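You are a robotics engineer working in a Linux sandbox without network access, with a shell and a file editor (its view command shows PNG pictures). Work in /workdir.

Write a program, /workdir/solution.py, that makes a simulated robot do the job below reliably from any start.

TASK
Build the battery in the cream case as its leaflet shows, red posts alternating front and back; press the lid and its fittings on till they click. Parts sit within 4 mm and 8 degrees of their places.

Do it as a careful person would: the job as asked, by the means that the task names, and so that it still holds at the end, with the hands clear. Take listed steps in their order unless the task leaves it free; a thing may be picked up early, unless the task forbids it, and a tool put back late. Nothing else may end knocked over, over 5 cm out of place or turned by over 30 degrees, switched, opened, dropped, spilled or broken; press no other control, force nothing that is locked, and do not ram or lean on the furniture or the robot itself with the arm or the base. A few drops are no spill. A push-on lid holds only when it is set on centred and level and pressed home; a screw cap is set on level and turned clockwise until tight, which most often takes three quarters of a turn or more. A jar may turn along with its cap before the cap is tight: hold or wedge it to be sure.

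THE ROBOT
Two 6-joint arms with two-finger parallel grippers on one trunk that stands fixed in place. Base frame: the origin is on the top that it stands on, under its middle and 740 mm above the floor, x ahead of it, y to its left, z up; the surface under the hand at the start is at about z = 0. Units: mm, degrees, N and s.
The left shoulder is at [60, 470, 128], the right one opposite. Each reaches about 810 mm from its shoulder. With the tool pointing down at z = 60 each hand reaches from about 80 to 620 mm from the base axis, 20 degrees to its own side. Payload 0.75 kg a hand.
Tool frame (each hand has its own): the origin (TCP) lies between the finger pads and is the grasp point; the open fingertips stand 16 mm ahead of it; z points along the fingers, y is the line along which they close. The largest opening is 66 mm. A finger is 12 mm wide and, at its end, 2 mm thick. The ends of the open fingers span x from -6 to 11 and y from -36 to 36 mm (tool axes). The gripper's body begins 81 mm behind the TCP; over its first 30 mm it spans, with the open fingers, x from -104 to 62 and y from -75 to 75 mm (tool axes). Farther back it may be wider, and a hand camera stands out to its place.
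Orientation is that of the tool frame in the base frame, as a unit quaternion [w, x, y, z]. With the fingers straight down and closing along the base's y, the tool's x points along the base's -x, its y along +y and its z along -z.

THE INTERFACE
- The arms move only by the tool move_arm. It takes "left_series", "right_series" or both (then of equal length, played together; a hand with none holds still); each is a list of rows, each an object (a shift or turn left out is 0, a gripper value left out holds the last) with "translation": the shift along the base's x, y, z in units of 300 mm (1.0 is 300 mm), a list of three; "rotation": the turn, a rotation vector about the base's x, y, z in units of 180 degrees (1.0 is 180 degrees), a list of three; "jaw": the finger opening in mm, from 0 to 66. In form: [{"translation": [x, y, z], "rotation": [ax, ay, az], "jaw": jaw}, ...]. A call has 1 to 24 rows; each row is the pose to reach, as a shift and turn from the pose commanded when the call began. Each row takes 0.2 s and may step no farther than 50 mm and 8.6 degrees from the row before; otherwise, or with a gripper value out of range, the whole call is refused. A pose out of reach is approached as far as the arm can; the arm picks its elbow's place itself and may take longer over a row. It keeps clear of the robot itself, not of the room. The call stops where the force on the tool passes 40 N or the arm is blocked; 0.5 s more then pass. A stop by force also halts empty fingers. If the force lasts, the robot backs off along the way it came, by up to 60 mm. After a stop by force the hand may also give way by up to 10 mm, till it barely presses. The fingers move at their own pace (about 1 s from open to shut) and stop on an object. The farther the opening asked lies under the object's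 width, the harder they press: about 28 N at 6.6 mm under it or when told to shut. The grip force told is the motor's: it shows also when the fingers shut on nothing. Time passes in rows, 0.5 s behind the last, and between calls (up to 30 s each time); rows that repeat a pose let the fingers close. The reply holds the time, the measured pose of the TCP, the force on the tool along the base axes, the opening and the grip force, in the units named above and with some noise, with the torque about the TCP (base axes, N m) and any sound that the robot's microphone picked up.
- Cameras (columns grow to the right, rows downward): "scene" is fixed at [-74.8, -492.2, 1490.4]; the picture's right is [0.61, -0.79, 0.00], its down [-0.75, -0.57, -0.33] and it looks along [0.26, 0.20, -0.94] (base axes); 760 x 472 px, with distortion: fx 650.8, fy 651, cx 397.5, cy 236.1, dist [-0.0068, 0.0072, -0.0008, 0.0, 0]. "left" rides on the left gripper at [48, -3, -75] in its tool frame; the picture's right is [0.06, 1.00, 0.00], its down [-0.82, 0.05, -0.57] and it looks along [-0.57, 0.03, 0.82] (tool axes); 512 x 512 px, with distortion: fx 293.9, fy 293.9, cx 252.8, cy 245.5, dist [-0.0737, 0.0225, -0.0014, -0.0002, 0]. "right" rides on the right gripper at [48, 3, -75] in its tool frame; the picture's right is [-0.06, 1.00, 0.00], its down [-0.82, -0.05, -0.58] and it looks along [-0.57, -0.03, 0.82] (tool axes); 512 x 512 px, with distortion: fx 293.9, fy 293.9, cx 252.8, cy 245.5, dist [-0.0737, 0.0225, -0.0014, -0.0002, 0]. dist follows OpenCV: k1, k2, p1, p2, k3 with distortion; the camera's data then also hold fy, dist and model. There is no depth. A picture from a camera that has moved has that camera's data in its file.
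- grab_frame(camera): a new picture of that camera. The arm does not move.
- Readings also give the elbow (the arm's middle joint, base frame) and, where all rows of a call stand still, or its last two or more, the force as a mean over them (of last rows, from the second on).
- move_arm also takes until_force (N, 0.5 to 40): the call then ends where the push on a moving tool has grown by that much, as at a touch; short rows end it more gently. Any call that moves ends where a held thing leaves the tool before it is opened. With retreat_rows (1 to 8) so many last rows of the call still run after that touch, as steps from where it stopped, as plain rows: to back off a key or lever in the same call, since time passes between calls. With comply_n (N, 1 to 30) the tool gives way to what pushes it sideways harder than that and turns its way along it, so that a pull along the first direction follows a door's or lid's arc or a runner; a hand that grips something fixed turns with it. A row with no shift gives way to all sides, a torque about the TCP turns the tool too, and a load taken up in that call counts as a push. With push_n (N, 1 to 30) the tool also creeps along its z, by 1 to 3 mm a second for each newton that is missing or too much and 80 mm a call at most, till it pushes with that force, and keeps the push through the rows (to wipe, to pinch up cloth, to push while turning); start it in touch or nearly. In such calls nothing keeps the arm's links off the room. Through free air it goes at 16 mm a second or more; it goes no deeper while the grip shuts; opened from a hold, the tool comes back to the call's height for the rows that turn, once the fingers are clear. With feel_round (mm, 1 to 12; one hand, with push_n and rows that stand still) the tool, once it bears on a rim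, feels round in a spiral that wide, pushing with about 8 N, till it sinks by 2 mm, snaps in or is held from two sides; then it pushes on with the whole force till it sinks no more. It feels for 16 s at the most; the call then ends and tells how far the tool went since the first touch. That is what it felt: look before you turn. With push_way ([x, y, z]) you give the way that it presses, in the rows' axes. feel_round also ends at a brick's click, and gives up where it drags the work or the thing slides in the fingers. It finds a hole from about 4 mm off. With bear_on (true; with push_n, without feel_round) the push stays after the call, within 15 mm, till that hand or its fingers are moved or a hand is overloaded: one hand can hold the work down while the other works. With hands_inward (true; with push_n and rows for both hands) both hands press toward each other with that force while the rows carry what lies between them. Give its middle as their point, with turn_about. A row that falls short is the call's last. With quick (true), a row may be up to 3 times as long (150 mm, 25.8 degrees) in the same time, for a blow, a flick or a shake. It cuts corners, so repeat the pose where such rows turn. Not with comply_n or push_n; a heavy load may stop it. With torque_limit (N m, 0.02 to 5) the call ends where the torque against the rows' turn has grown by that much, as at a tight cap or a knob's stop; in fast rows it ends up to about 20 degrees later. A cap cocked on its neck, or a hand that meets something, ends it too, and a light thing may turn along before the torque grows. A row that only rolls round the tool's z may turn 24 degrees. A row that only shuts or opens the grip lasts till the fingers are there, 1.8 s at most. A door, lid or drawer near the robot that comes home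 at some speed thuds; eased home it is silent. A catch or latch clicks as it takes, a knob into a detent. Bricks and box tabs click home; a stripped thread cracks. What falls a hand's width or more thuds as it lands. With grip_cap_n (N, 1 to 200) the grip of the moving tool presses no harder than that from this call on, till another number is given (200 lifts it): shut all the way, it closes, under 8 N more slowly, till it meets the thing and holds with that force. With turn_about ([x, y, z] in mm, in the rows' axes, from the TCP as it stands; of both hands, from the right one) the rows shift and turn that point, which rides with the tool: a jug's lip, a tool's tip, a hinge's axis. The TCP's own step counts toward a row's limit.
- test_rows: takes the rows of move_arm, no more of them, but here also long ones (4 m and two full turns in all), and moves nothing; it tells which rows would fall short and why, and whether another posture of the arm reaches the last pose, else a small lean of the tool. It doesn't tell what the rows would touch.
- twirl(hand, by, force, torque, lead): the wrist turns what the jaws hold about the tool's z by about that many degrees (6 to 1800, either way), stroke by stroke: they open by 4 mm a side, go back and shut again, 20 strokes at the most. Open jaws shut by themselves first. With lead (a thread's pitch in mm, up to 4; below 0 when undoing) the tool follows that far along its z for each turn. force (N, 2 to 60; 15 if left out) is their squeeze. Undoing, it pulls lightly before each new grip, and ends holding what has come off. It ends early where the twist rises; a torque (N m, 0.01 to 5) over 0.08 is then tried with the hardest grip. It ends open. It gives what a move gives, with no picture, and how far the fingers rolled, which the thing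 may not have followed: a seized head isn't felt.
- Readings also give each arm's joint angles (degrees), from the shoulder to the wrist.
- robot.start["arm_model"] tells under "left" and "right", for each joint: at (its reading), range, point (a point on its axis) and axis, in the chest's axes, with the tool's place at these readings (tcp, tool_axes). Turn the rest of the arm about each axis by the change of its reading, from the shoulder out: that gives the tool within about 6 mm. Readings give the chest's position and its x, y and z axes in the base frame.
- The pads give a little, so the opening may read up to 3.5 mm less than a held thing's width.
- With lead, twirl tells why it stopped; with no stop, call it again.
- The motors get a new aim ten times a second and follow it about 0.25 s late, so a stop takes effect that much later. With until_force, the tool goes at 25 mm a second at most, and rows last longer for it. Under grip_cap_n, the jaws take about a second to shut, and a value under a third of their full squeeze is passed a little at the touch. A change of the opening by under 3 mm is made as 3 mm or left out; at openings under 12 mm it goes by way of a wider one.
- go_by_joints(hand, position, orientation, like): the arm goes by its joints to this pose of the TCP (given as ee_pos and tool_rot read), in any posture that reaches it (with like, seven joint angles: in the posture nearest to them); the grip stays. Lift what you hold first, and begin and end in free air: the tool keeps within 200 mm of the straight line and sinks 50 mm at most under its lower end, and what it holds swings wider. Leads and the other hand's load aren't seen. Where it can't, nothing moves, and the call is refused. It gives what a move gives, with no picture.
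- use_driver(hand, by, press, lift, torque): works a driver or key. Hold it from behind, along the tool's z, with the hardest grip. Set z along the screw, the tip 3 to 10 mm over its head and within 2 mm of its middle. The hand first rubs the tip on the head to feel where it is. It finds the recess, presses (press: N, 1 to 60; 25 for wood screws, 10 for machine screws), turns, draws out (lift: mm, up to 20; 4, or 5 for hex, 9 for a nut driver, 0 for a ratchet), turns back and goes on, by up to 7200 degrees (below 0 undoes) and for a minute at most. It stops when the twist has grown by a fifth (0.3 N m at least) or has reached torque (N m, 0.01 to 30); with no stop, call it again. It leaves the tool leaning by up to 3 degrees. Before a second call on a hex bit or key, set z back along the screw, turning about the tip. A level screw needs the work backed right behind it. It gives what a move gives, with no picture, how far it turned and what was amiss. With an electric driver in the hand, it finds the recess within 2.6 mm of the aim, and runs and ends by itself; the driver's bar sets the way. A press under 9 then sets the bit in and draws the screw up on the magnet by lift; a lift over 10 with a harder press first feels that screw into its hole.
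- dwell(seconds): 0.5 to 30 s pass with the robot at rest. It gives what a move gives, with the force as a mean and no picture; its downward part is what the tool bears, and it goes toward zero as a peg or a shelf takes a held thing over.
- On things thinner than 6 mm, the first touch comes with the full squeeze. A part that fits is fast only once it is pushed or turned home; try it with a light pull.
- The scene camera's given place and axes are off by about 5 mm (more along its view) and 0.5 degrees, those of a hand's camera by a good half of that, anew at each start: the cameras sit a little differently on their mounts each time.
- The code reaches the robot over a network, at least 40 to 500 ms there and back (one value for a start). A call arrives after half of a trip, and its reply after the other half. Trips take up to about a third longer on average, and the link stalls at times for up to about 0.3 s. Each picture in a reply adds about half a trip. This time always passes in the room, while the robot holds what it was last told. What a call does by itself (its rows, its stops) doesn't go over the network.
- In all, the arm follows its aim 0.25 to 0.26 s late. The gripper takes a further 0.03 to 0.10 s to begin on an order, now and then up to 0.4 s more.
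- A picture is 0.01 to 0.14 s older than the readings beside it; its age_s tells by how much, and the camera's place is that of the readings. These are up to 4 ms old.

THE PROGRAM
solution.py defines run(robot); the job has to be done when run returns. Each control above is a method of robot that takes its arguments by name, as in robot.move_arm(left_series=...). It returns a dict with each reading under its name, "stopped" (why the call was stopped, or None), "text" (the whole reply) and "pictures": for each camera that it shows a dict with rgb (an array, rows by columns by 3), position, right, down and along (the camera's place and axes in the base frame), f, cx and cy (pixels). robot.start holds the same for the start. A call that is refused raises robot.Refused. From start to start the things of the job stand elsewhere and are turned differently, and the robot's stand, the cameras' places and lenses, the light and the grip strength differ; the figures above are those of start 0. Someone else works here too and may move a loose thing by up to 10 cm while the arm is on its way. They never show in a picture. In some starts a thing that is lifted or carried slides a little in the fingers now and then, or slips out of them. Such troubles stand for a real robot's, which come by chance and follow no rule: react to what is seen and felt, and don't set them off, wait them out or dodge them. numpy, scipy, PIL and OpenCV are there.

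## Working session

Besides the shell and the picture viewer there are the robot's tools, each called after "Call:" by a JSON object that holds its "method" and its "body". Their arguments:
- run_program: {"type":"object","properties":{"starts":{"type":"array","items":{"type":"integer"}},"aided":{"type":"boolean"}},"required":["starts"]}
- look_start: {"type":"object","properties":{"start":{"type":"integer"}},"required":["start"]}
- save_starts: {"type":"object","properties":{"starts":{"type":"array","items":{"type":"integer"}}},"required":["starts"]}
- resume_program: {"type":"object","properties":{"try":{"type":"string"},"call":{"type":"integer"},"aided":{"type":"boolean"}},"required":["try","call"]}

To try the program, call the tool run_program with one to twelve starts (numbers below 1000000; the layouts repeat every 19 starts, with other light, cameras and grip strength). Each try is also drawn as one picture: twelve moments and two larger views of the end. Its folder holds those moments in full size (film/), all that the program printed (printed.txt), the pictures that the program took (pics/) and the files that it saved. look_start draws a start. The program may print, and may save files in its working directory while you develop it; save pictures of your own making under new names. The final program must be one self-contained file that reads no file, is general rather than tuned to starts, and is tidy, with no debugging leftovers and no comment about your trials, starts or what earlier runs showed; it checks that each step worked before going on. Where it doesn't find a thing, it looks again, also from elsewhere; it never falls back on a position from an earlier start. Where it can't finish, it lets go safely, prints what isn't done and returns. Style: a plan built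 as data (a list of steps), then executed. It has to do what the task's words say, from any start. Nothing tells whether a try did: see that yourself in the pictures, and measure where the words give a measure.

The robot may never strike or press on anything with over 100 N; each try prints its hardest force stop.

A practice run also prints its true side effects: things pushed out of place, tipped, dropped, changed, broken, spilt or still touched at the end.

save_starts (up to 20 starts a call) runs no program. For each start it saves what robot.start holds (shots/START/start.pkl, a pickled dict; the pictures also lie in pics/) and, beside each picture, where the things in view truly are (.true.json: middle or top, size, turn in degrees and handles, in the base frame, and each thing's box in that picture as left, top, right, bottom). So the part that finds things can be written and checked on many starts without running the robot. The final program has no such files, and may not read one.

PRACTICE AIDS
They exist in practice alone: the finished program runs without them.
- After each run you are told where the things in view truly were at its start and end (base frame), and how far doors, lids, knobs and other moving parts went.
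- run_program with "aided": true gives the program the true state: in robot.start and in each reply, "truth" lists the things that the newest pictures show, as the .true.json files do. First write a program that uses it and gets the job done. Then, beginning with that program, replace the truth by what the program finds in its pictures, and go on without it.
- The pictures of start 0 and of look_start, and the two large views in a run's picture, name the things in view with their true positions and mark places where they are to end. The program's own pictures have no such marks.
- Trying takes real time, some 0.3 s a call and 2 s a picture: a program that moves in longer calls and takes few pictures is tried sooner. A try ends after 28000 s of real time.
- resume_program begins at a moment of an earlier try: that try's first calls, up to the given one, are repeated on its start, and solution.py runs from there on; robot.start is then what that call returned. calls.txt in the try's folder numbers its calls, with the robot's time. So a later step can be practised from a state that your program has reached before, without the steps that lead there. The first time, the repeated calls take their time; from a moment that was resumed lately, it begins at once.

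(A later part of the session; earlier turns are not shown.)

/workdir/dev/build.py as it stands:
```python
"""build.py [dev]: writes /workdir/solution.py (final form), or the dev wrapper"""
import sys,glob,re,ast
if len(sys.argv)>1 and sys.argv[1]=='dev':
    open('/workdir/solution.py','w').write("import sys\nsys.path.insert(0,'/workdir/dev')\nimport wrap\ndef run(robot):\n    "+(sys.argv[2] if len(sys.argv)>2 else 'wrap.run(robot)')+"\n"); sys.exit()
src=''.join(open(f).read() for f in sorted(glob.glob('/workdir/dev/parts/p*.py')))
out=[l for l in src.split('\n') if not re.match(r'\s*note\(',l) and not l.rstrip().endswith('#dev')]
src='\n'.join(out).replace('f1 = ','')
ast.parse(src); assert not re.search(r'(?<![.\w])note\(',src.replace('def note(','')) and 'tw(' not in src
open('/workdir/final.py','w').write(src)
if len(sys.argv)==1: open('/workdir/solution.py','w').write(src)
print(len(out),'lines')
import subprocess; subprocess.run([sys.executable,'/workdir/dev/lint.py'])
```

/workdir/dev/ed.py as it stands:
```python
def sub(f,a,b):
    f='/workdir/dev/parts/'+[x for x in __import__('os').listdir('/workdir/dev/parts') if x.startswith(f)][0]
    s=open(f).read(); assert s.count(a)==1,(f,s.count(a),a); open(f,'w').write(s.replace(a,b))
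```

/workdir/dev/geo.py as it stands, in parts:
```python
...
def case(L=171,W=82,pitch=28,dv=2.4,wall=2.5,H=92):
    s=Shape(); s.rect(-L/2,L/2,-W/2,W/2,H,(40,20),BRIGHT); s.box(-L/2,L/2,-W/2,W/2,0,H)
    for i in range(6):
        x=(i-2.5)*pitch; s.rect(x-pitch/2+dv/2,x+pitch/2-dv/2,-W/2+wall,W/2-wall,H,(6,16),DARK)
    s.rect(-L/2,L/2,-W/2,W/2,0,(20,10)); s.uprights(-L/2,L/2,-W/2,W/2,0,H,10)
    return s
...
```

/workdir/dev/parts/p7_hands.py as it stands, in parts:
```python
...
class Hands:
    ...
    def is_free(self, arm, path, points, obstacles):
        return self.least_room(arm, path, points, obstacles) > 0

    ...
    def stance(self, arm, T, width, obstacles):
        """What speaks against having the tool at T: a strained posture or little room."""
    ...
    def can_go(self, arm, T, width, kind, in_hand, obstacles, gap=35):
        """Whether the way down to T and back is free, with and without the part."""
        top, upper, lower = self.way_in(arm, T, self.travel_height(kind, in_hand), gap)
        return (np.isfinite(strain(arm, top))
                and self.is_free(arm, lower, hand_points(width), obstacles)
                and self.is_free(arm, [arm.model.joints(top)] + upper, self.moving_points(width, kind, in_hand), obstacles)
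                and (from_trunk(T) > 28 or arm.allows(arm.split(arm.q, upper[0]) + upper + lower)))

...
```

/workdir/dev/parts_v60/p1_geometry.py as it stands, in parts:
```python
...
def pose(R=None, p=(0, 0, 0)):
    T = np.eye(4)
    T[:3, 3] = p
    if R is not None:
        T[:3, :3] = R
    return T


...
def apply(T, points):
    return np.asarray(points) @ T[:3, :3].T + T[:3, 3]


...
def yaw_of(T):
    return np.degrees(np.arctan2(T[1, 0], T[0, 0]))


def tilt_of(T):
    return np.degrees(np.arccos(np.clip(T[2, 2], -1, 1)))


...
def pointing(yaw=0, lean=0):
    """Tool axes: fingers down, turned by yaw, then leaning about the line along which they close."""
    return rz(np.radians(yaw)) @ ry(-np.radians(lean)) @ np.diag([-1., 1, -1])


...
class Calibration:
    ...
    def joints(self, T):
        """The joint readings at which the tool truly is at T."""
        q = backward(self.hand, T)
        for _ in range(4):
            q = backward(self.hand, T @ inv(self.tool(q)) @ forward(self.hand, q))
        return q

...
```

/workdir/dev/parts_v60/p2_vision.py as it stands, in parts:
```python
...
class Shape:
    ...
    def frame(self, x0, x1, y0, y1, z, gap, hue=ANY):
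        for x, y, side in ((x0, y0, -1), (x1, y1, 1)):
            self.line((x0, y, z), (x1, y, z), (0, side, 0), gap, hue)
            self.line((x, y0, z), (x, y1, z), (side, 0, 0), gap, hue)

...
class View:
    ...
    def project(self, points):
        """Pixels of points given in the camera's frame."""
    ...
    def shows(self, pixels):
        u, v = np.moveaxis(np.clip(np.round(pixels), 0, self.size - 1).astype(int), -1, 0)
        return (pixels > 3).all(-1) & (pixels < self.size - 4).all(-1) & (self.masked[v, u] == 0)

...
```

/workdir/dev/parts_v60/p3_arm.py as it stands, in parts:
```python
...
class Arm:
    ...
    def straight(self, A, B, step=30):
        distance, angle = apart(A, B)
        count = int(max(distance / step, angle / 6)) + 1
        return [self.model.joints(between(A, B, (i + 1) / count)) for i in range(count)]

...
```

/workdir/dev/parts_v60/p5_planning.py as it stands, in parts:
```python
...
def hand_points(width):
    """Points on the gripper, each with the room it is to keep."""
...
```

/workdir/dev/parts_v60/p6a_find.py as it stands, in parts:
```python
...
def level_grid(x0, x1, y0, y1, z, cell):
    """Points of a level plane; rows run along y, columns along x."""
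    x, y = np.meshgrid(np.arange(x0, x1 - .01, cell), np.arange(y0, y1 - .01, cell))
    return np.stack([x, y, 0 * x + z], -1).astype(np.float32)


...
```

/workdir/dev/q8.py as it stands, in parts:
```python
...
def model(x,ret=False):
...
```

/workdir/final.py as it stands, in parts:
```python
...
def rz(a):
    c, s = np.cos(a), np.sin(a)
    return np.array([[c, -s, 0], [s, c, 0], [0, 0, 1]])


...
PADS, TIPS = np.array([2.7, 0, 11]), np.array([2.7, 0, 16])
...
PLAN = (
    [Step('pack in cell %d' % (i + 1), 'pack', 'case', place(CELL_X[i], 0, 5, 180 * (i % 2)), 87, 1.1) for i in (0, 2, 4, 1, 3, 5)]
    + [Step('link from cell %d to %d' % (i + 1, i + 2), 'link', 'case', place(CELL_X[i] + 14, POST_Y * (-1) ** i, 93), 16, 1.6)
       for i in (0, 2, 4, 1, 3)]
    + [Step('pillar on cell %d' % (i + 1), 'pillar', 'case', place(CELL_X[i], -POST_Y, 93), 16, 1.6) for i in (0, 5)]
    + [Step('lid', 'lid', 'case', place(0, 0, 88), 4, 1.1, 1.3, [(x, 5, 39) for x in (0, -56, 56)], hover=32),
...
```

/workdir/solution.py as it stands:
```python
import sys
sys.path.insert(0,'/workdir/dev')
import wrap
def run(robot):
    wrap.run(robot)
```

View /tmp/a.png

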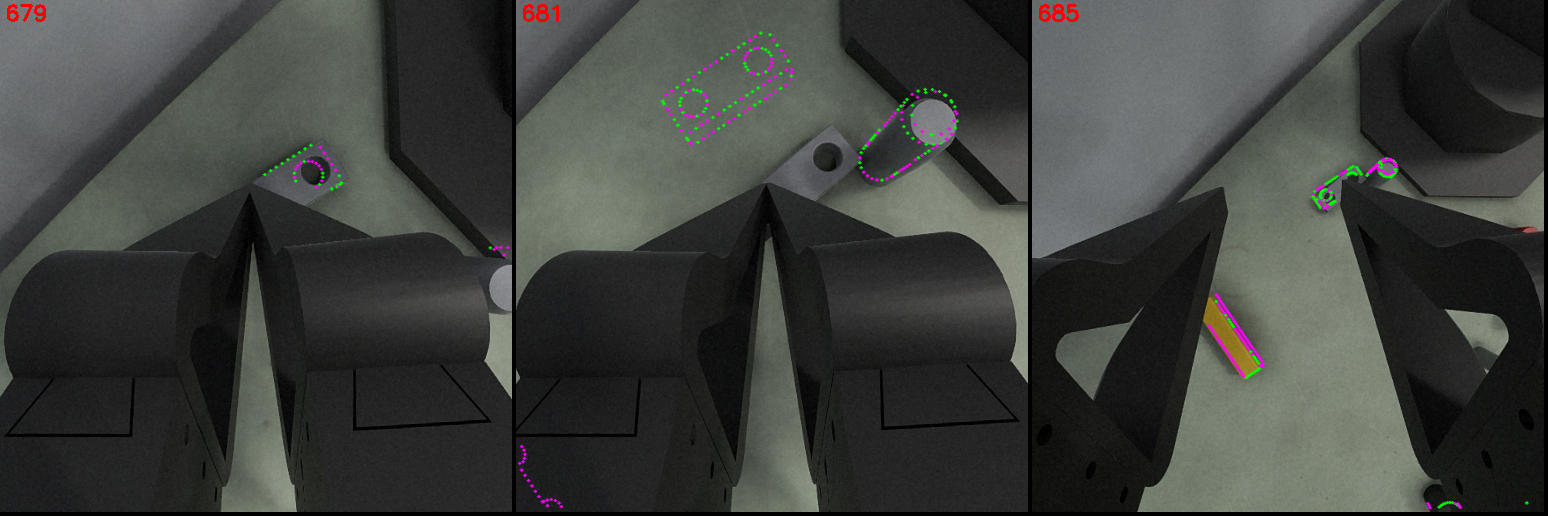

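```bash
cd /workdir/dev; cat parts/p1*; cat parts/p6a*
```

```text
import functools
import heapq
import itertools

import cv2
import numpy as np
from scipy.spatial.transform import Rotation


# ---------------------------------------------------------------- rigid motions

def rx(a):
    c, s = np.cos(a), np.sin(a)
    return np.array([[1, 0, 0], [0, c, -s], [0, s, c]])


def ry(a):
    c, s = np.cos(a), np.sin(a)
    return np.array([[c, 0, s], [0, 1, 0], [-s, 0, c]])


def rz(a):
    c, s = np.cos(a), np.sin(a)
    return np.array([[c, -s, 0], [s, c, 0], [0, 0, 1]])


def pose(R=None, p=(0, 0, 0)):
    T = np.eye(4)
    T[:3, 3] = p
    if R is not None:
        T[:3, :3] = R
    return T


def place(x=0, y=0, z=0, yaw=0):
    return pose(rz(np.radians(yaw)), (x, y, z))


def inv(T):
    return pose(T[:3, :3].T, -T[:3, :3].T @ T[:3, 3])


def apply(T, points):
    return np.asarray(points) @ T[:3, :3].T + T[:3, 3]


def twist(v):
    return pose(Rotation.from_rotvec(v[3:]).as_matrix(), v[:3])


def untwist(T):
    return np.r_[T[:3, 3], Rotation.from_matrix(T[:3, :3]).as_rotvec()]


def adjoint(T):
    R, (x, y, z) = T[:3, :3], T[:3, 3]
    return np.block([[R, np.array([[0, -z, y], [z, 0, -x], [-y, x, 0]]) @ R], [np.zeros((3, 3)), R]])


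def shifted(T, x=0, y=0, z=0):
    return pose(T[:3, :3], T[:3, 3] + (x, y, z))


def between(A, B, share):
    turn = Rotation.from_matrix(B[:3, :3] @ A[:3, :3].T).as_rotvec()
    return pose(Rotation.from_rotvec(turn * share).as_matrix() @ A[:3, :3],
                A[:3, 3] + share * (B[:3, 3] - A[:3, 3]))


def apart(A, B):
    """Distance (mm) and angle (degrees) between two poses."""
    v = untwist(inv(A) @ B)
    return np.linalg.norm(v[:3]), np.degrees(np.linalg.norm(v[3:]))


def yaw_of(T):
    return np.degrees(np.arctan2(T[1, 0], T[0, 0]))


def tilt_of(T):
    return np.degrees(np.arccos(np.clip(T[2, 2], -1, 1)))


def spread(mm, degrees):
    """Covariance of a pose from its deviations along and about its own axes."""
    return np.diag(np.r_[np.broadcast_to(mm, 3), np.radians(np.broadcast_to(degrees, 3))] ** 2)


def carried(covariance, T):
    """A covariance given in the frame T, as seen from outside that frame."""
    return adjoint(T) @ covariance @ adjoint(T).T


def pointing(yaw=0, lean=0):
    """Tool axes: fingers down, turned by yaw, then leaning about the line along which they close."""
    return rz(np.radians(yaw)) @ ry(-np.radians(lean)) @ np.diag([-1., 1, -1])


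# ---------------------------------------------------------------- the arms' kinematics

SHOULDER = {'left': np.array([60, 470, 128.]), 'right': np.array([60, -470, 128.])}
BONES = [(0, 0, 0), (0, 0, 0), (59.55, 0, 300), (0, 0, 300), (0, 0, 0), (0, 0, 0)]
HINGES = [rz, ry, ry, rz, ry, rz]
AXES = (2, 1, 1, 2, 1, 2)
SOFTNESS = np.radians([.25, .28, .28, .6, .6, 0])  # turn of each joint under 1 N m
HAND_LENGTH = 199.75
LOWEST = np.radians([-170, -100, 48, -100, 15, -171])
HIGHEST = np.radians([170, 67, 170, 100, 123, 171])


def forward(hand, q):
    upper = rz(q[0]) @ ry(q[1])
    fore = upper @ ry(q[2])
    R = fore @ rz(q[3]) @ ry(q[4]) @ rz(q[5])
    return pose(R, SHOULDER[hand] + upper @ BONES[2] + fore @ BONES[3] + R[:, 2] * HAND_LENGTH)


def backward(hand, T):
    """Joint angles, elbow up, for a tool pose; beyond reach, those of the stretched arm."""
    wrist = T[:3, 3] - HAND_LENGTH * T[:3, 2] - SHOULDER[hand]
    a, b, crank = np.hypot(BONES[2][0], BONES[2][2]), BONES[3][2], np.arctan2(BONES[2][0], BONES[2][2])
    bend = np.arccos(np.clip((wrist @ wrist - a * a - b * b) / (2 * a * b), -1, 1))
    q0 = np.arctan2(wrist[1], wrist[0])
    q1 = np.arctan2(np.hypot(*wrist[:2]), wrist[2]) - np.arctan2(b * np.sin(bend), a + b * np.cos(bend)) - crank
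    M = (rz(q0) @ ry(q1 + bend + crank)).T @ T[:3, :3]
    return np.array([q0, q1, bend + crank, np.arctan2(M[1, 2], M[0, 2]),
                     np.arccos(np.clip(M[2, 2], -1, 1)), np.arctan2(M[2, 1], -M[2, 0])])


def read_pose(reply, hand):
    w, x, y, z = reply[hand + '_tool_rot']
    return pose(Rotation.from_quat([x, y, z, w]).as_matrix(), reply[hand + '_ee_pos'])


def camera_pose(picture):
    u, _, vt = np.linalg.svd(np.array([picture['right'], picture['down'], picture['along']], float).T)
    return pose(u @ vt, picture['position'])


class Calibration:
    """Where tool and camera truly are: a small rigid error before each joint and in the camera's mount."""

    def __init__(self, hand, start):
        self.hand = hand
        self.mount = inv(read_pose(start, hand)) @ camera_pose(start['pictures'][hand])
        self.forget()

    def forget(self):
        prior = np.tile([.3, .3, .3, .1, .1, .1], (7, 1))
        prior[0, :5] = 3, 3, 1.5, .3, .3
        prior[1, 3] = .3
        prior[range(6), (5, 4, 4, 5, 4, 5)] = 1.2, .7, .7, 3, 2, 3
        prior[6] = 3, 3, 4, .3, .3, .3
        prior[:, 3:] = np.radians(prior[:, 3:])
        self.covariance = np.diag(prior.ravel() ** 2)
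        self.adopt(np.zeros(42))

    def adopt(self, errors):
        self.errors = errors
        self.steps = [pose(p=BONES[j]) @ twist(errors[6 * j:6 * j + 6]) for j in range(6)]
        self.eye = self.mount @ twist(errors[36:])

    def chain(self, q):
        T, frames = pose(p=SHOULDER[self.hand]), []
        for step, hinge, angle in zip(self.steps, HINGES, q):
            frames.append(T @ step)
            T = frames[-1] @ pose(hinge(angle))
        tool = T @ pose(p=(0, 0, HAND_LENGTH))
        return tool, frames + [tool @ self.eye]

    def tool(self, q):
        return self.chain(q)[0]

    def joints(self, T):
        """The joint readings at which the tool truly is at T."""
        q = backward(self.hand, T)
        for _ in range(4):
            q = backward(self.hand, T @ inv(self.tool(q)) @ forward(self.hand, q))
        return q

    def sensitivity(self, q, T):
        """How the seen pose of a thing at T changes with the errors."""
        return np.hstack([adjoint(inv(T) @ frame) for frame in self.chain(q)[1]])

    def solve(self, prior, sightings, guess, doubt):
        """Fits the errors and one thing's pose to its sightings: joints, pose in the camera, covariance."""
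        errors, covariance = prior
        firm = np.linalg.inv(np.block([[covariance, np.zeros((42, 6))], [np.zeros((6, 42)), doubt]]))
        T = guess
        for round_ in range(8):
            H, b = firm.copy(), -firm @ np.r_[self.errors - errors, untwist(inv(guess) @ T)]
            misfits = []
            for q, seen, covariance in sightings:
                e = untwist(inv(T) @ self.tool(q) @ self.eye @ seen)
                J = np.c_[self.sensitivity(q, T), -np.eye(6)]
                weight = np.linalg.inv(covariance)
                misfits.append(e @ weight @ e)
                weight = weight / (1 + misfits[-1] / (12 * 8 ** max(0, 4 - round_)))
                H += J.T @ weight @ J
                b -= J.T @ weight @ e
            step = np.linalg.solve(H, b)
            self.adopt(self.errors + step[:42])
            T = T @ twist(step[42:])
        self.covariance = np.linalg.inv(H)[:42, :42]
        return T, np.array(misfits)


# ---------------------------------------------------------------- finding things in pictures

def level_grid(x0, x1, y0, y1, z, cell):
    """Points of a level plane; rows run along y, columns along x."""
    x, y = np.meshgrid(np.arange(x0, x1 - .01, cell), np.arange(y0, y1 - .01, cell))
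    return np.stack([x, y, 0 * x + z], -1).astype(np.float32)


def rim_template(yaw, scale, cell):
    half = int(104 / cell)
    x, y, _ = np.moveaxis(level_grid(-half * cell, (half + 1) * cell, -half * cell, (half + 1) * cell, 0, cell) @ rz(np.radians(yaw)), -1, 0) / scale
    across = np.minimum(abs(abs(x)[..., None] - (0, 28, 56, 84)).min(2), abs(abs(y) - 39.5))
    outside = np.maximum(abs(x) - 84, abs(y) - 39.5).clip(0)
    lines = np.exp(-.5 * (np.maximum(across, outside) / 3) ** 2)
    near = outside < 8
    lines = (lines - lines[near].mean()) * near
    return (lines / abs(lines).sum()).astype(np.float32)


def find_case(view, cell=2.5):
    """The open case in one picture, by the bright lines of its rim; either end may be taken for +."""
    x, y, _ = view.on_level([(253, 140)], 92)[0]
    grid = level_grid(x - 260, x + 260, y - 260, y + 260, 92, cell)
    pixels = view.pixels(grid)
    white = np.log(sample(cv2.GaussianBlur(view.rgb.min(2), (0, 0), .8), pixels) + 20)
    ridges = cv2.morphologyEx(white, cv2.MORPH_TOPHAT, cv2.getStructuringElement(cv2.MORPH_ELLIPSE, (5, 5)))
    ridges = (ridges / (ridges + .15) * view.shows(pixels)).astype(np.float32)
    peaks = []
    for yaw in range(0, 180, 4):
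        for scale in (.95, 1, 1.05):
            match = cv2.filter2D(ridges, -1, rim_template(yaw, scale, cell), borderType=cv2.BORDER_CONSTANT)
            peaks.append((match.max(), match.argmax(), yaw, scale))
    best, tried = Fit(np.eye(4), None, 0, 0), []
    doubt = carried(spread((2.5, 2.5, 6), (3, 3, 1.5)), place(z=92))
    for _, index, yaw, scale in sorted(peaks, reverse=True):
        rim = view.T[:3, 3] + (grid.reshape(-1, 3)[index] - view.T[:3, 3]) / scale
        if best.score > .7 or len(tried) == 4:
            break
        if all(np.linalg.norm(rim - other) > 14 for other in tried):
            tried.append(rim)
            fit = locate([view], KINDS['case'].shape, place(*rim - (0, 0, 92), yaw), doubt, good=.72)
            for fit in [fit] + [refine([view], KINDS['case'].shape, fit.T @ place(x), doubt) for x in (-28, 28)]:
                best = fit if fit.evidence > best.evidence and fit.count > 150 else best
    return best


def sight_case(view, guess):
    """The open case near a guess or anywhere else in the picture. A fit that is off by one cell also looks fair.
    Edges are judged loosely, as thin walls look thicker from afar."""
    shape, doubt = KINDS['case'].shape, carried(spread(3, 1.2), place(z=92))

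    def best_near(T, *rivals):
        fits = [refine([view], shape, T @ place(x), doubt, widths=(3, 2, 2)) for x in (0, -28, 28)]
        return max(*fits, *rivals, key=lambda fit: (fit.score - .6) * fit.count)

    fit = best_near(locate([view], shape, guess, doubt, good=.7, searches=1).T)
    if fit.score < .84:
        fit = best_near(find_case(view).T, fit)
    return fit if fit.T[:3, 0] @ guess[:3, 0] > 0 else Fit(fit.T @ place(yaw=180), fit.covariance, fit.score, fit.count)


def label_side(views, T):
    """Above 0 where the case's blue label and red + are on the side -y of T, below 0 where they are on the other."""
    def patch(xs, zs):
        return np.array([(x, -40.8, z) for x in xs for z in zs])
    patches = patch(range(-40, 41, 5), (24, 30, 36, 57)), patch((-76, -62), (60, 74)), patch(range(-40, 41, 10), (64, 84))
    evidence = 0
    for way, face in ((1, T), (-1, T @ place(yaw=180))):
        found = []
        for view in views:
            eye, pixels = apply(inv(face), view.T[:3, 3]), [view.pixels(apply(face, points)) for points in patches]
            if -eye[1] - 41 > .2 * np.linalg.norm(eye) and view.shows(np.vstack(pixels)).all():
                label, plus, plain = (np.log(sample(view.rgb, at) + 10).mean(0) for at in pixels)
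                found.append((label - plain) @ BLUE + (plus - plain) @ RED)
        if found:
            evidence += way * (max(found) - .18)
    return evidence


# Each colour as its lead in green and in blue over the mat's, in logarithms of the camera's values.
SHADES = {'mat': [(0, 0)], 'wood': [(-.05, -.5), (-.03, -.25)], 'cream': [(-.04, -.045)], 'lead': [(-.065, .055)], 'dark': [],
          'red': [(-.46, -.72), (-.3, -.42)], 'yellow': [(.3, -.85), (.17, -.55)], 'blue': [(-.11, .62), (-.1, .42)],
          'green': [(.3, .13), (.19, .08)]}
COLOURS = list(SHADES)


def chroma(view):
    logs = np.log(cv2.GaussianBlur(view.rgb.astype(np.float32), (0, 0), 1.) + 4)
    return logs @ np.float32([GREEN, BLUE, BRIGHT * .577]).T


def mat_colour(views):
    """The commonest colour of the bench, in the pictures of one camera."""
    grid, found = level_grid(100, 500, -560, 400, 0, 8).reshape(-1, 3), []
    for view in views:
        pixels = view.pixels(grid)
        found.append(sample(chroma(view), pixels)[view.shows(pixels), :2])
    counts, green, blue = np.histogram2d(*np.vstack(found).T, bins=120, range=((-.3, .3), (-.3, .3)))
    i, j = np.unravel_index(cv2.GaussianBlur(counts, (0, 0), 2).argmax(), counts.shape)
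    return np.array([green[i], blue[j]]) + .0025


def colour_labels(view, mat):
    """The index in COLOURS of each pixel; one more than the last where the fingers are."""
    values = chroma(view) - np.float32([*mat, 0])
    shades = [(index, shade) for index, name in enumerate(COLOURS) for shade in SHADES[name]]
    nearest = np.argmin([(values[..., 0] - g) ** 2 + (values[..., 1] - b) ** 2 for _, (g, b) in shades], 0)
    labels = np.uint8([index for index, _ in shades])[nearest]
    light = values[..., 2]
    usual = np.percentile(light[view.masked == 0], 65)
    labels[(light < usual - 1.25) & np.isin(labels, [COLOURS.index(name) for name in ('mat', 'cream', 'lead')])] = COLOURS.index('dark')
    labels[view.masked > 0] = len(COLOURS)
    return labels


def red_share(view, mat, T):
    """How much of the collar that is to be red on a pack at T is red in the picture."""
    collar = [(6 * np.cos(a), 6 * np.sin(a) - POST_Y, 86) for a in np.arange(0, 6.2, .4)]
    return sample(np.uint8(colour_labels(view, mat) == COLOURS.index('red')), view.pixels(apply(T, collar))).mean()


class Chart:
    """For each cell of the space over a floor, how many pictures show which colour along a ray through it.
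    A cell within a part shows that part's colour from everywhere; one through which the mat is seen is empty."""

    CELL, LAYER = 2., 6.

    def __init__(self, views, mats, x0=-40, x1=640, y0=-760, y1=420, level=0):
        self.views, self.level, self.origin = views, level, np.array([x0, y0, self.LAYER / 2])
        blocks = level_grid(x0 + 1.5 * self.CELL, x1, y0 + 1.5 * self.CELL, y1, level, 4 * self.CELL)
        self.votes = np.zeros((19, 4 * blocks.shape[0], 4 * blocks.shape[1], len(COLOURS)), np.uint8)
        self.floor = level_grid(x0, x0 + self.CELL * self.votes.shape[2], y0, y0 + self.CELL * self.votes.shape[1], level, self.CELL)
        one_hot = np.eye(len(COLOURS) + 1, len(COLOURS), dtype=np.uint8)
        for view in views:
            if view.labels is None:
                view.labels = colour_labels(view, mats[view.hand])
            near = np.linalg.norm(blocks - view.T[:3, 3], axis=2) < 540
            left, top, wide, high = cv2.boundingRect(near.astype(np.uint8))
            window = blocks[top:top + high, left:left + wide]
            for layer, votes in enumerate(self.votes if wide else ()):
                pixels = view.pixels(window + (0, 0, (layer + .5) * self.LAYER)).clip(-500, 1000).astype(np.float32)
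                seen = cv2.remap(view.labels, cv2.resize(pixels, None, fx=4, fy=4), None, cv2.INTER_NEAREST, borderValue=len(COLOURS))
                votes[4 * top:4 * (top + high), 4 * left:4 * (left + wide)] += one_hot.take(seen, 0)

    def count(self, colours, layers=slice(None)):
        return sum(self.votes[layers, ..., COLOURS.index(name)] for name in colours)

    def share(self, colours):
        """How surely each cell is filled with one of these colours, from 0 to 1."""
        pro, ground, total = (self.count(names).astype(np.float32) for names in (colours, ('mat', 'wood'), COLOURS))
        return pro / (.7 * pro + 1.2 * ground + .3 * total + .4)

    def cells(self, x, y, z):
        return tuple(np.round((value - origin) / step).astype(int).clip(0, size - 1) for value, origin, step, size
                     in zip((z, y, x), self.origin[::-1], (self.LAYER, self.CELL, self.CELL), self.votes.shape))

    def covered(self, things, margin, height=10):
        """The floor's cells over which, at a height, these things lie within a margin."""
        mask = np.zeros(self.floor.shape[:2], bool)
        for shape, T, span in things:
            near = np.linalg.norm(self.floor - T[:3, 3], axis=2) < span + margin
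            mask[near] |= shape.distance(apply(inv(T), self.floor[near] + (0, 0, height))) < margin
        return mask

    def strays(self, free):
        """Small things of any colour that stand on the free floor, as obstacles."""
        found = []
        for share, layer in itertools.product(map(self.share, (METAL, ['red'], ['cream'], ['yellow'])), (2, 4)):
            radius = cv2.distanceTransform(cv2.medianBlur(np.uint8((share[layer] > .8) & free), 3), cv2.DIST_L2, 5) * self.CELL
            while radius.max() > 7:
                cell, shape = np.unravel_index(radius.argmax(), radius.shape), Shape()
                shape.cylinder(0, 0, radius[cell] - 2.5, 0, (layer + 1) * self.LAYER)
                found.append((shape, pose(p=self.floor[cell]), radius[cell] + 30))
                radius[np.linalg.norm(self.floor - self.floor[cell], axis=2) < radius[cell]] = 0
        return found

    def candidates(self, kind, rests, free):
        """The poses on the free floor, best first, in which a part would fill cells of its colours, with others around."""
        share, red = self.share(kind.colours) * free, self.share(('red',))
        return heapq.merge(*(self.places(kind, rest, free, share, red) for rest in rests), key=lambda option: -option[0])

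    def places(self, kind, rest, free, share, red):
        rng, span = np.random.default_rng(0), np.abs(apply(rest, kind.points)).max(0) + 14
        points = rng.uniform(-1, 1, (9000, 3)) * span
        points[:, 2] = (abs(points[:, 2]) // self.LAYER + .5) * self.LAYER
        points = points[(points[:, 2] > rest[2, 3] * (rest[2, 2] > .9)) & (points[:, 2] < 112)]
        depth = kind.shape.distance(apply(inv(rest), points))
        inside, around = points[(depth < -1) & (depth > -9)], points[(depth > 3) & (depth < 11)]

        def merit(spots, samples):
            def mean(volume, points):
                c, s = np.cos(np.radians(spots[:, 2:])), np.sin(np.radians(spots[:, 2:]))
                x, y, z = points.T
                return volume[self.cells(spots[:, :1] + c * x - s * y, spots[:, 1:2] + s * x + c * y, z)].mean(1)
            mark = 0 if kind.mark is None else .4 * (mean(red, apply(rest, kind.mark + np.outer((-5, 0, 5), (1, 0, 0)))) - .5)
            return mean(share, inside[:samples]) - mean(share, around[:samples]) + mark

        stride = 1 + int(span[:2].max() / 45)
        layer = share[self.cells(0, 0, apply(rest, kind.middle)[2])[0]]
        rows, columns = np.nonzero(((layer > .45) & (cv2.blur(layer, (int(span[:2].max() * 1.2),) * 2) < layer - .12))[::stride, ::stride])
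        seeds = np.c_[columns, rows] * stride * self.CELL + self.origin[:2]
        period = 1 if kind.round and rest[2, 2] ** 2 > .9 else 360 // len(kind.turns) if rest[2, 2] > .9 else 360
        yaws = np.arange(0, period, 9)
        scores = np.array([merit(np.c_[seeds, np.full(len(seeds), yaw)], 60) for yaw in yaws])
        while True:
            scores[:, ~free[rows * stride, columns * stride]] = -1
            if not scores.size or scores.max() < .2:
                return
            turn, seed = np.unravel_index(scores.argmax(), scores.shape)
            first = spot = np.r_[seeds[seed], yaws[turn]]
            for scatter in (1, 1, .5, .25):
                spots = spot + rng.standard_normal((120, 3)) * scatter * (2 * stride, 2 * stride, 8 * (period > 1))
                values = merit(spots, 400)
                spot = spots[np.argsort(-values)[:5]].mean(0)
            yield values.max(), place(spot[0], spot[1], self.level, spot[2]) @ rest
            for x, y, yaw in (first, spot):
                alike = abs((yaws - yaw + period / 2) % period - period / 2) < 30
                scores[np.ix_(alike, np.hypot(*(seeds - (x, y)).T) < .55 * span[:2].min())] = -1

    def best_views(self, kind, T, count=6, within=1500):
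        """The nearest pictures that hold most of a part."""
        points = apply(T, kind.points[::3])
        ranks = [np.linalg.norm(view.T[:3, 3] - points.mean(0)) / (view.shows(view.pixels(points)).mean() + .01) ** 2 for view in self.views]
        return [self.views[i] for i in np.argsort(ranks)[:count][::-1] if ranks[i] < within]
```

```bash
cd /workdir/dev; python3 build.py; cp ../solution.py solution_062.py; grep -n -i -E "trial|earlier|start [0-9]|layout|debug|pickle|open\(|truth|TODO" ../solution.py | cut -c1-170; awk '{ if (length($0)>150) n++ } END {print n" lines >150"}' ../solution.py
```

```text
unused local plan_tow step
2430 lines
1146:        trials = [(T, .55, .12) for T in poses if T[:3, 2] @ fit.T[:3, 2] < .5] + [(fit.T @ twin, .5, .04) for twin in kind.twins if kind.round]
1147:        fits = [(self.fit(part, T, views, 4, -1), least, margin) for T, least, margin in trials]
4 lines >150
```

```bash
cd /workdir/dev; python3 - <<'E'
from ed import sub
sub('p1',"import functools\n",'''"""Builds the battery in the cream case, as its leaflet shows.

Both arms are first calibrated on the open case, and the loose parts are found with the hand cameras. Then the
steps of PLAN are carried out one by one: the right hand fetches a part, lines it up over its seat by sight, lets
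it in and presses it where it is to click. Each step is checked by eye, or by its click, before the next begins.
A part that the right hand cannot take as it lies is first handed over, stood up or slid clear.

Units are mm, degrees and N; joint angles are in radians. Poses are 4 x 4 matrices in the base frame. In the frame
of the case and the lid, x runs from the + end to the - end, and the front with the label is at -y.
"""

import functools
''')
sub('p6_',"trials = [(T, .55","rivals = [(T, .55")
sub('p6_',"margin in trials]","margin in rivals]")
E
python3 build.py; awk 'length($0)>146 {print NR": "$0}' ../solution.py; sed -n '/^class Fitter/,/^def run/p' ../solution.py | grep -n "self.see_held" 
```

```text
unused local plan_tow step
2441 lines
367:                 pixels = self.project(corners) if corners[:, 2].min() > 25 else self.centre + .9 * self.focal * corners[:, :2] / np.maximum(corners[:, 2:], 3)
1190:     x, y, _ = np.moveaxis(level_grid(-half * cell, (half + 1) * cell, -half * cell, (half + 1) * cell, 0, cell) @ rz(np.radians(yaw)), -1, 0) / scale
1764:                 if self.is_free(arm, arm.straight(A, B, 10), hand_points(0), others) and all(self.can_go(arm, T, 0, None, None, others) for T in (A, B)):
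1994:         for yaw, lean, roll, distance in itertools.product(range(-165 + 11 * self.rounds % 30, 180, 30), (-18, 0, 20, 40, 55), (-22, 0, 22), distances):
2316:             tools = [pose(R, point - R @ TIPS) for R in (pointing(yaw_of(part.T) + yaw, lean) for yaw in range(0, 360, 90) for lean in (0, 12, -12))]
2317:             costs = [self.stance(arm, T, 0, obstacles) + (tilt_of(T) - 180) ** 2 / 400 + .1 * abs(arm.model.joints(T)[5] - arm.q[5]) for T in tools]
2331:         tools = [self.viewpoint(arm, apply(part.T, 2 * kind.middle), 215, pointing(yaw, lean)) for yaw in range(-180, 180, 30) for lean in (-15, 0, 15)]
59:            self.see_held(arm, view, *(1.5, 2, 0) * bool(aside and again))
76:            self.see_held(arm, view)
103:            self.see_held(arm, arm.look(2), 1.5, 1.5)
```

```bash
cd /workdir/dev; python3 - <<'E'
from ed import sub
sub('p2',"pixels = self.project(corners) if corners[:, 2].min() > 25 else self.centre + .9 * self.focal * corners[:, :2] / np.maximum(corners[:, 2:], 3)",
"""pixels = (self.project(corners) if corners[:, 2].min() > 25
                          else self.centre + .9 * self.focal * corners[:, :2] / np.maximum(corners[:, 2:], 3))""")
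sub('p6a',"    x, y, _ = np.moveaxis(level_grid(-half * cell, (half + 1) * cell, -half * cell, (half + 1) * cell, 0, cell) @ rz(np.radians(yaw)), -1, 0) / scale",
"""    grid = level_grid(-half * cell, (half + 1) * cell, -half * cell, (half + 1) * cell, 0, cell)
    x, y, _ = np.moveaxis(grid @ rz(np.radians(yaw)), -1, 0) / scale""")
sub('p7',"if self.is_free(arm, arm.straight(A, B, 10), hand_points(0), others) and all(self.can_go(arm, T, 0, None, None, others) for T in (A, B)):",
"""if (self.is_free(arm, arm.straight(A, B, 10), hand_points(0), others)
                        and all(self.can_go(arm, T, 0, None, None, others) for T in (A, B))):""")
sub('p8',"""        options, T = [], self.bench.case.T
        for yaw, lean, roll, distance in itertools.product(range(-165 + 11 * self.rounds % 30, 180, 30), (-18""","""        options, T, yaws = [], self.bench.case.T, range(-165 + 11 * self.rounds % 30, 180, 30)
        for yaw, lean, roll, distance in itertools.product(yaws, (-18""")
sub('p9',"""            point = apply(part.T, spot)
            tools = [pose(R, point - R @ TIPS) for R in (pointing(yaw_of(part.T) + yaw, lean) for yaw in range(0, 360, 90) for lean in (0, 12, -12))]
            costs = [self.stance(arm, T, 0, obstacles) + (tilt_of(T) - 180) ** 2 / 400 + .1 * abs(arm.model.joints(T)[5] - arm.q[5]) for T in tools]""",
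"""            turns = [pointing(yaw_of(part.T) + yaw, lean) for yaw in range(0, 360, 90) for lean in (0, 12, -12)]
            tools = [pose(R, apply(part.T, spot) - R @ TIPS) for R in turns]
            costs = [self.stance(arm, T, 0, obstacles) + (tilt_of(T) - 180) ** 2 / 400 + .1 * abs(arm.model.joints(T)[5] - arm.q[5])
                     for T in tools]""")
sub('p9',"""215, pointing(yaw, lean)) for yaw in range(-180, 180, 30) for lean in (-15, 0, 15)]""","""215, pointing(yaw, lean))
                 for yaw in range(-180, 180, 30) for lean in (-15, 0, 15)]""")
E
python3 build.py; cp ../solution.py solution_062.py; rm -rf parts_v60; cp -r parts parts_v62; rm -rf ../runs/0[2-4]*/pics; df -h /workdir | tail -1
```

```text
unused local plan_tow step
2446 lines
/dev/vda        252G   40G   42G  50% /
```

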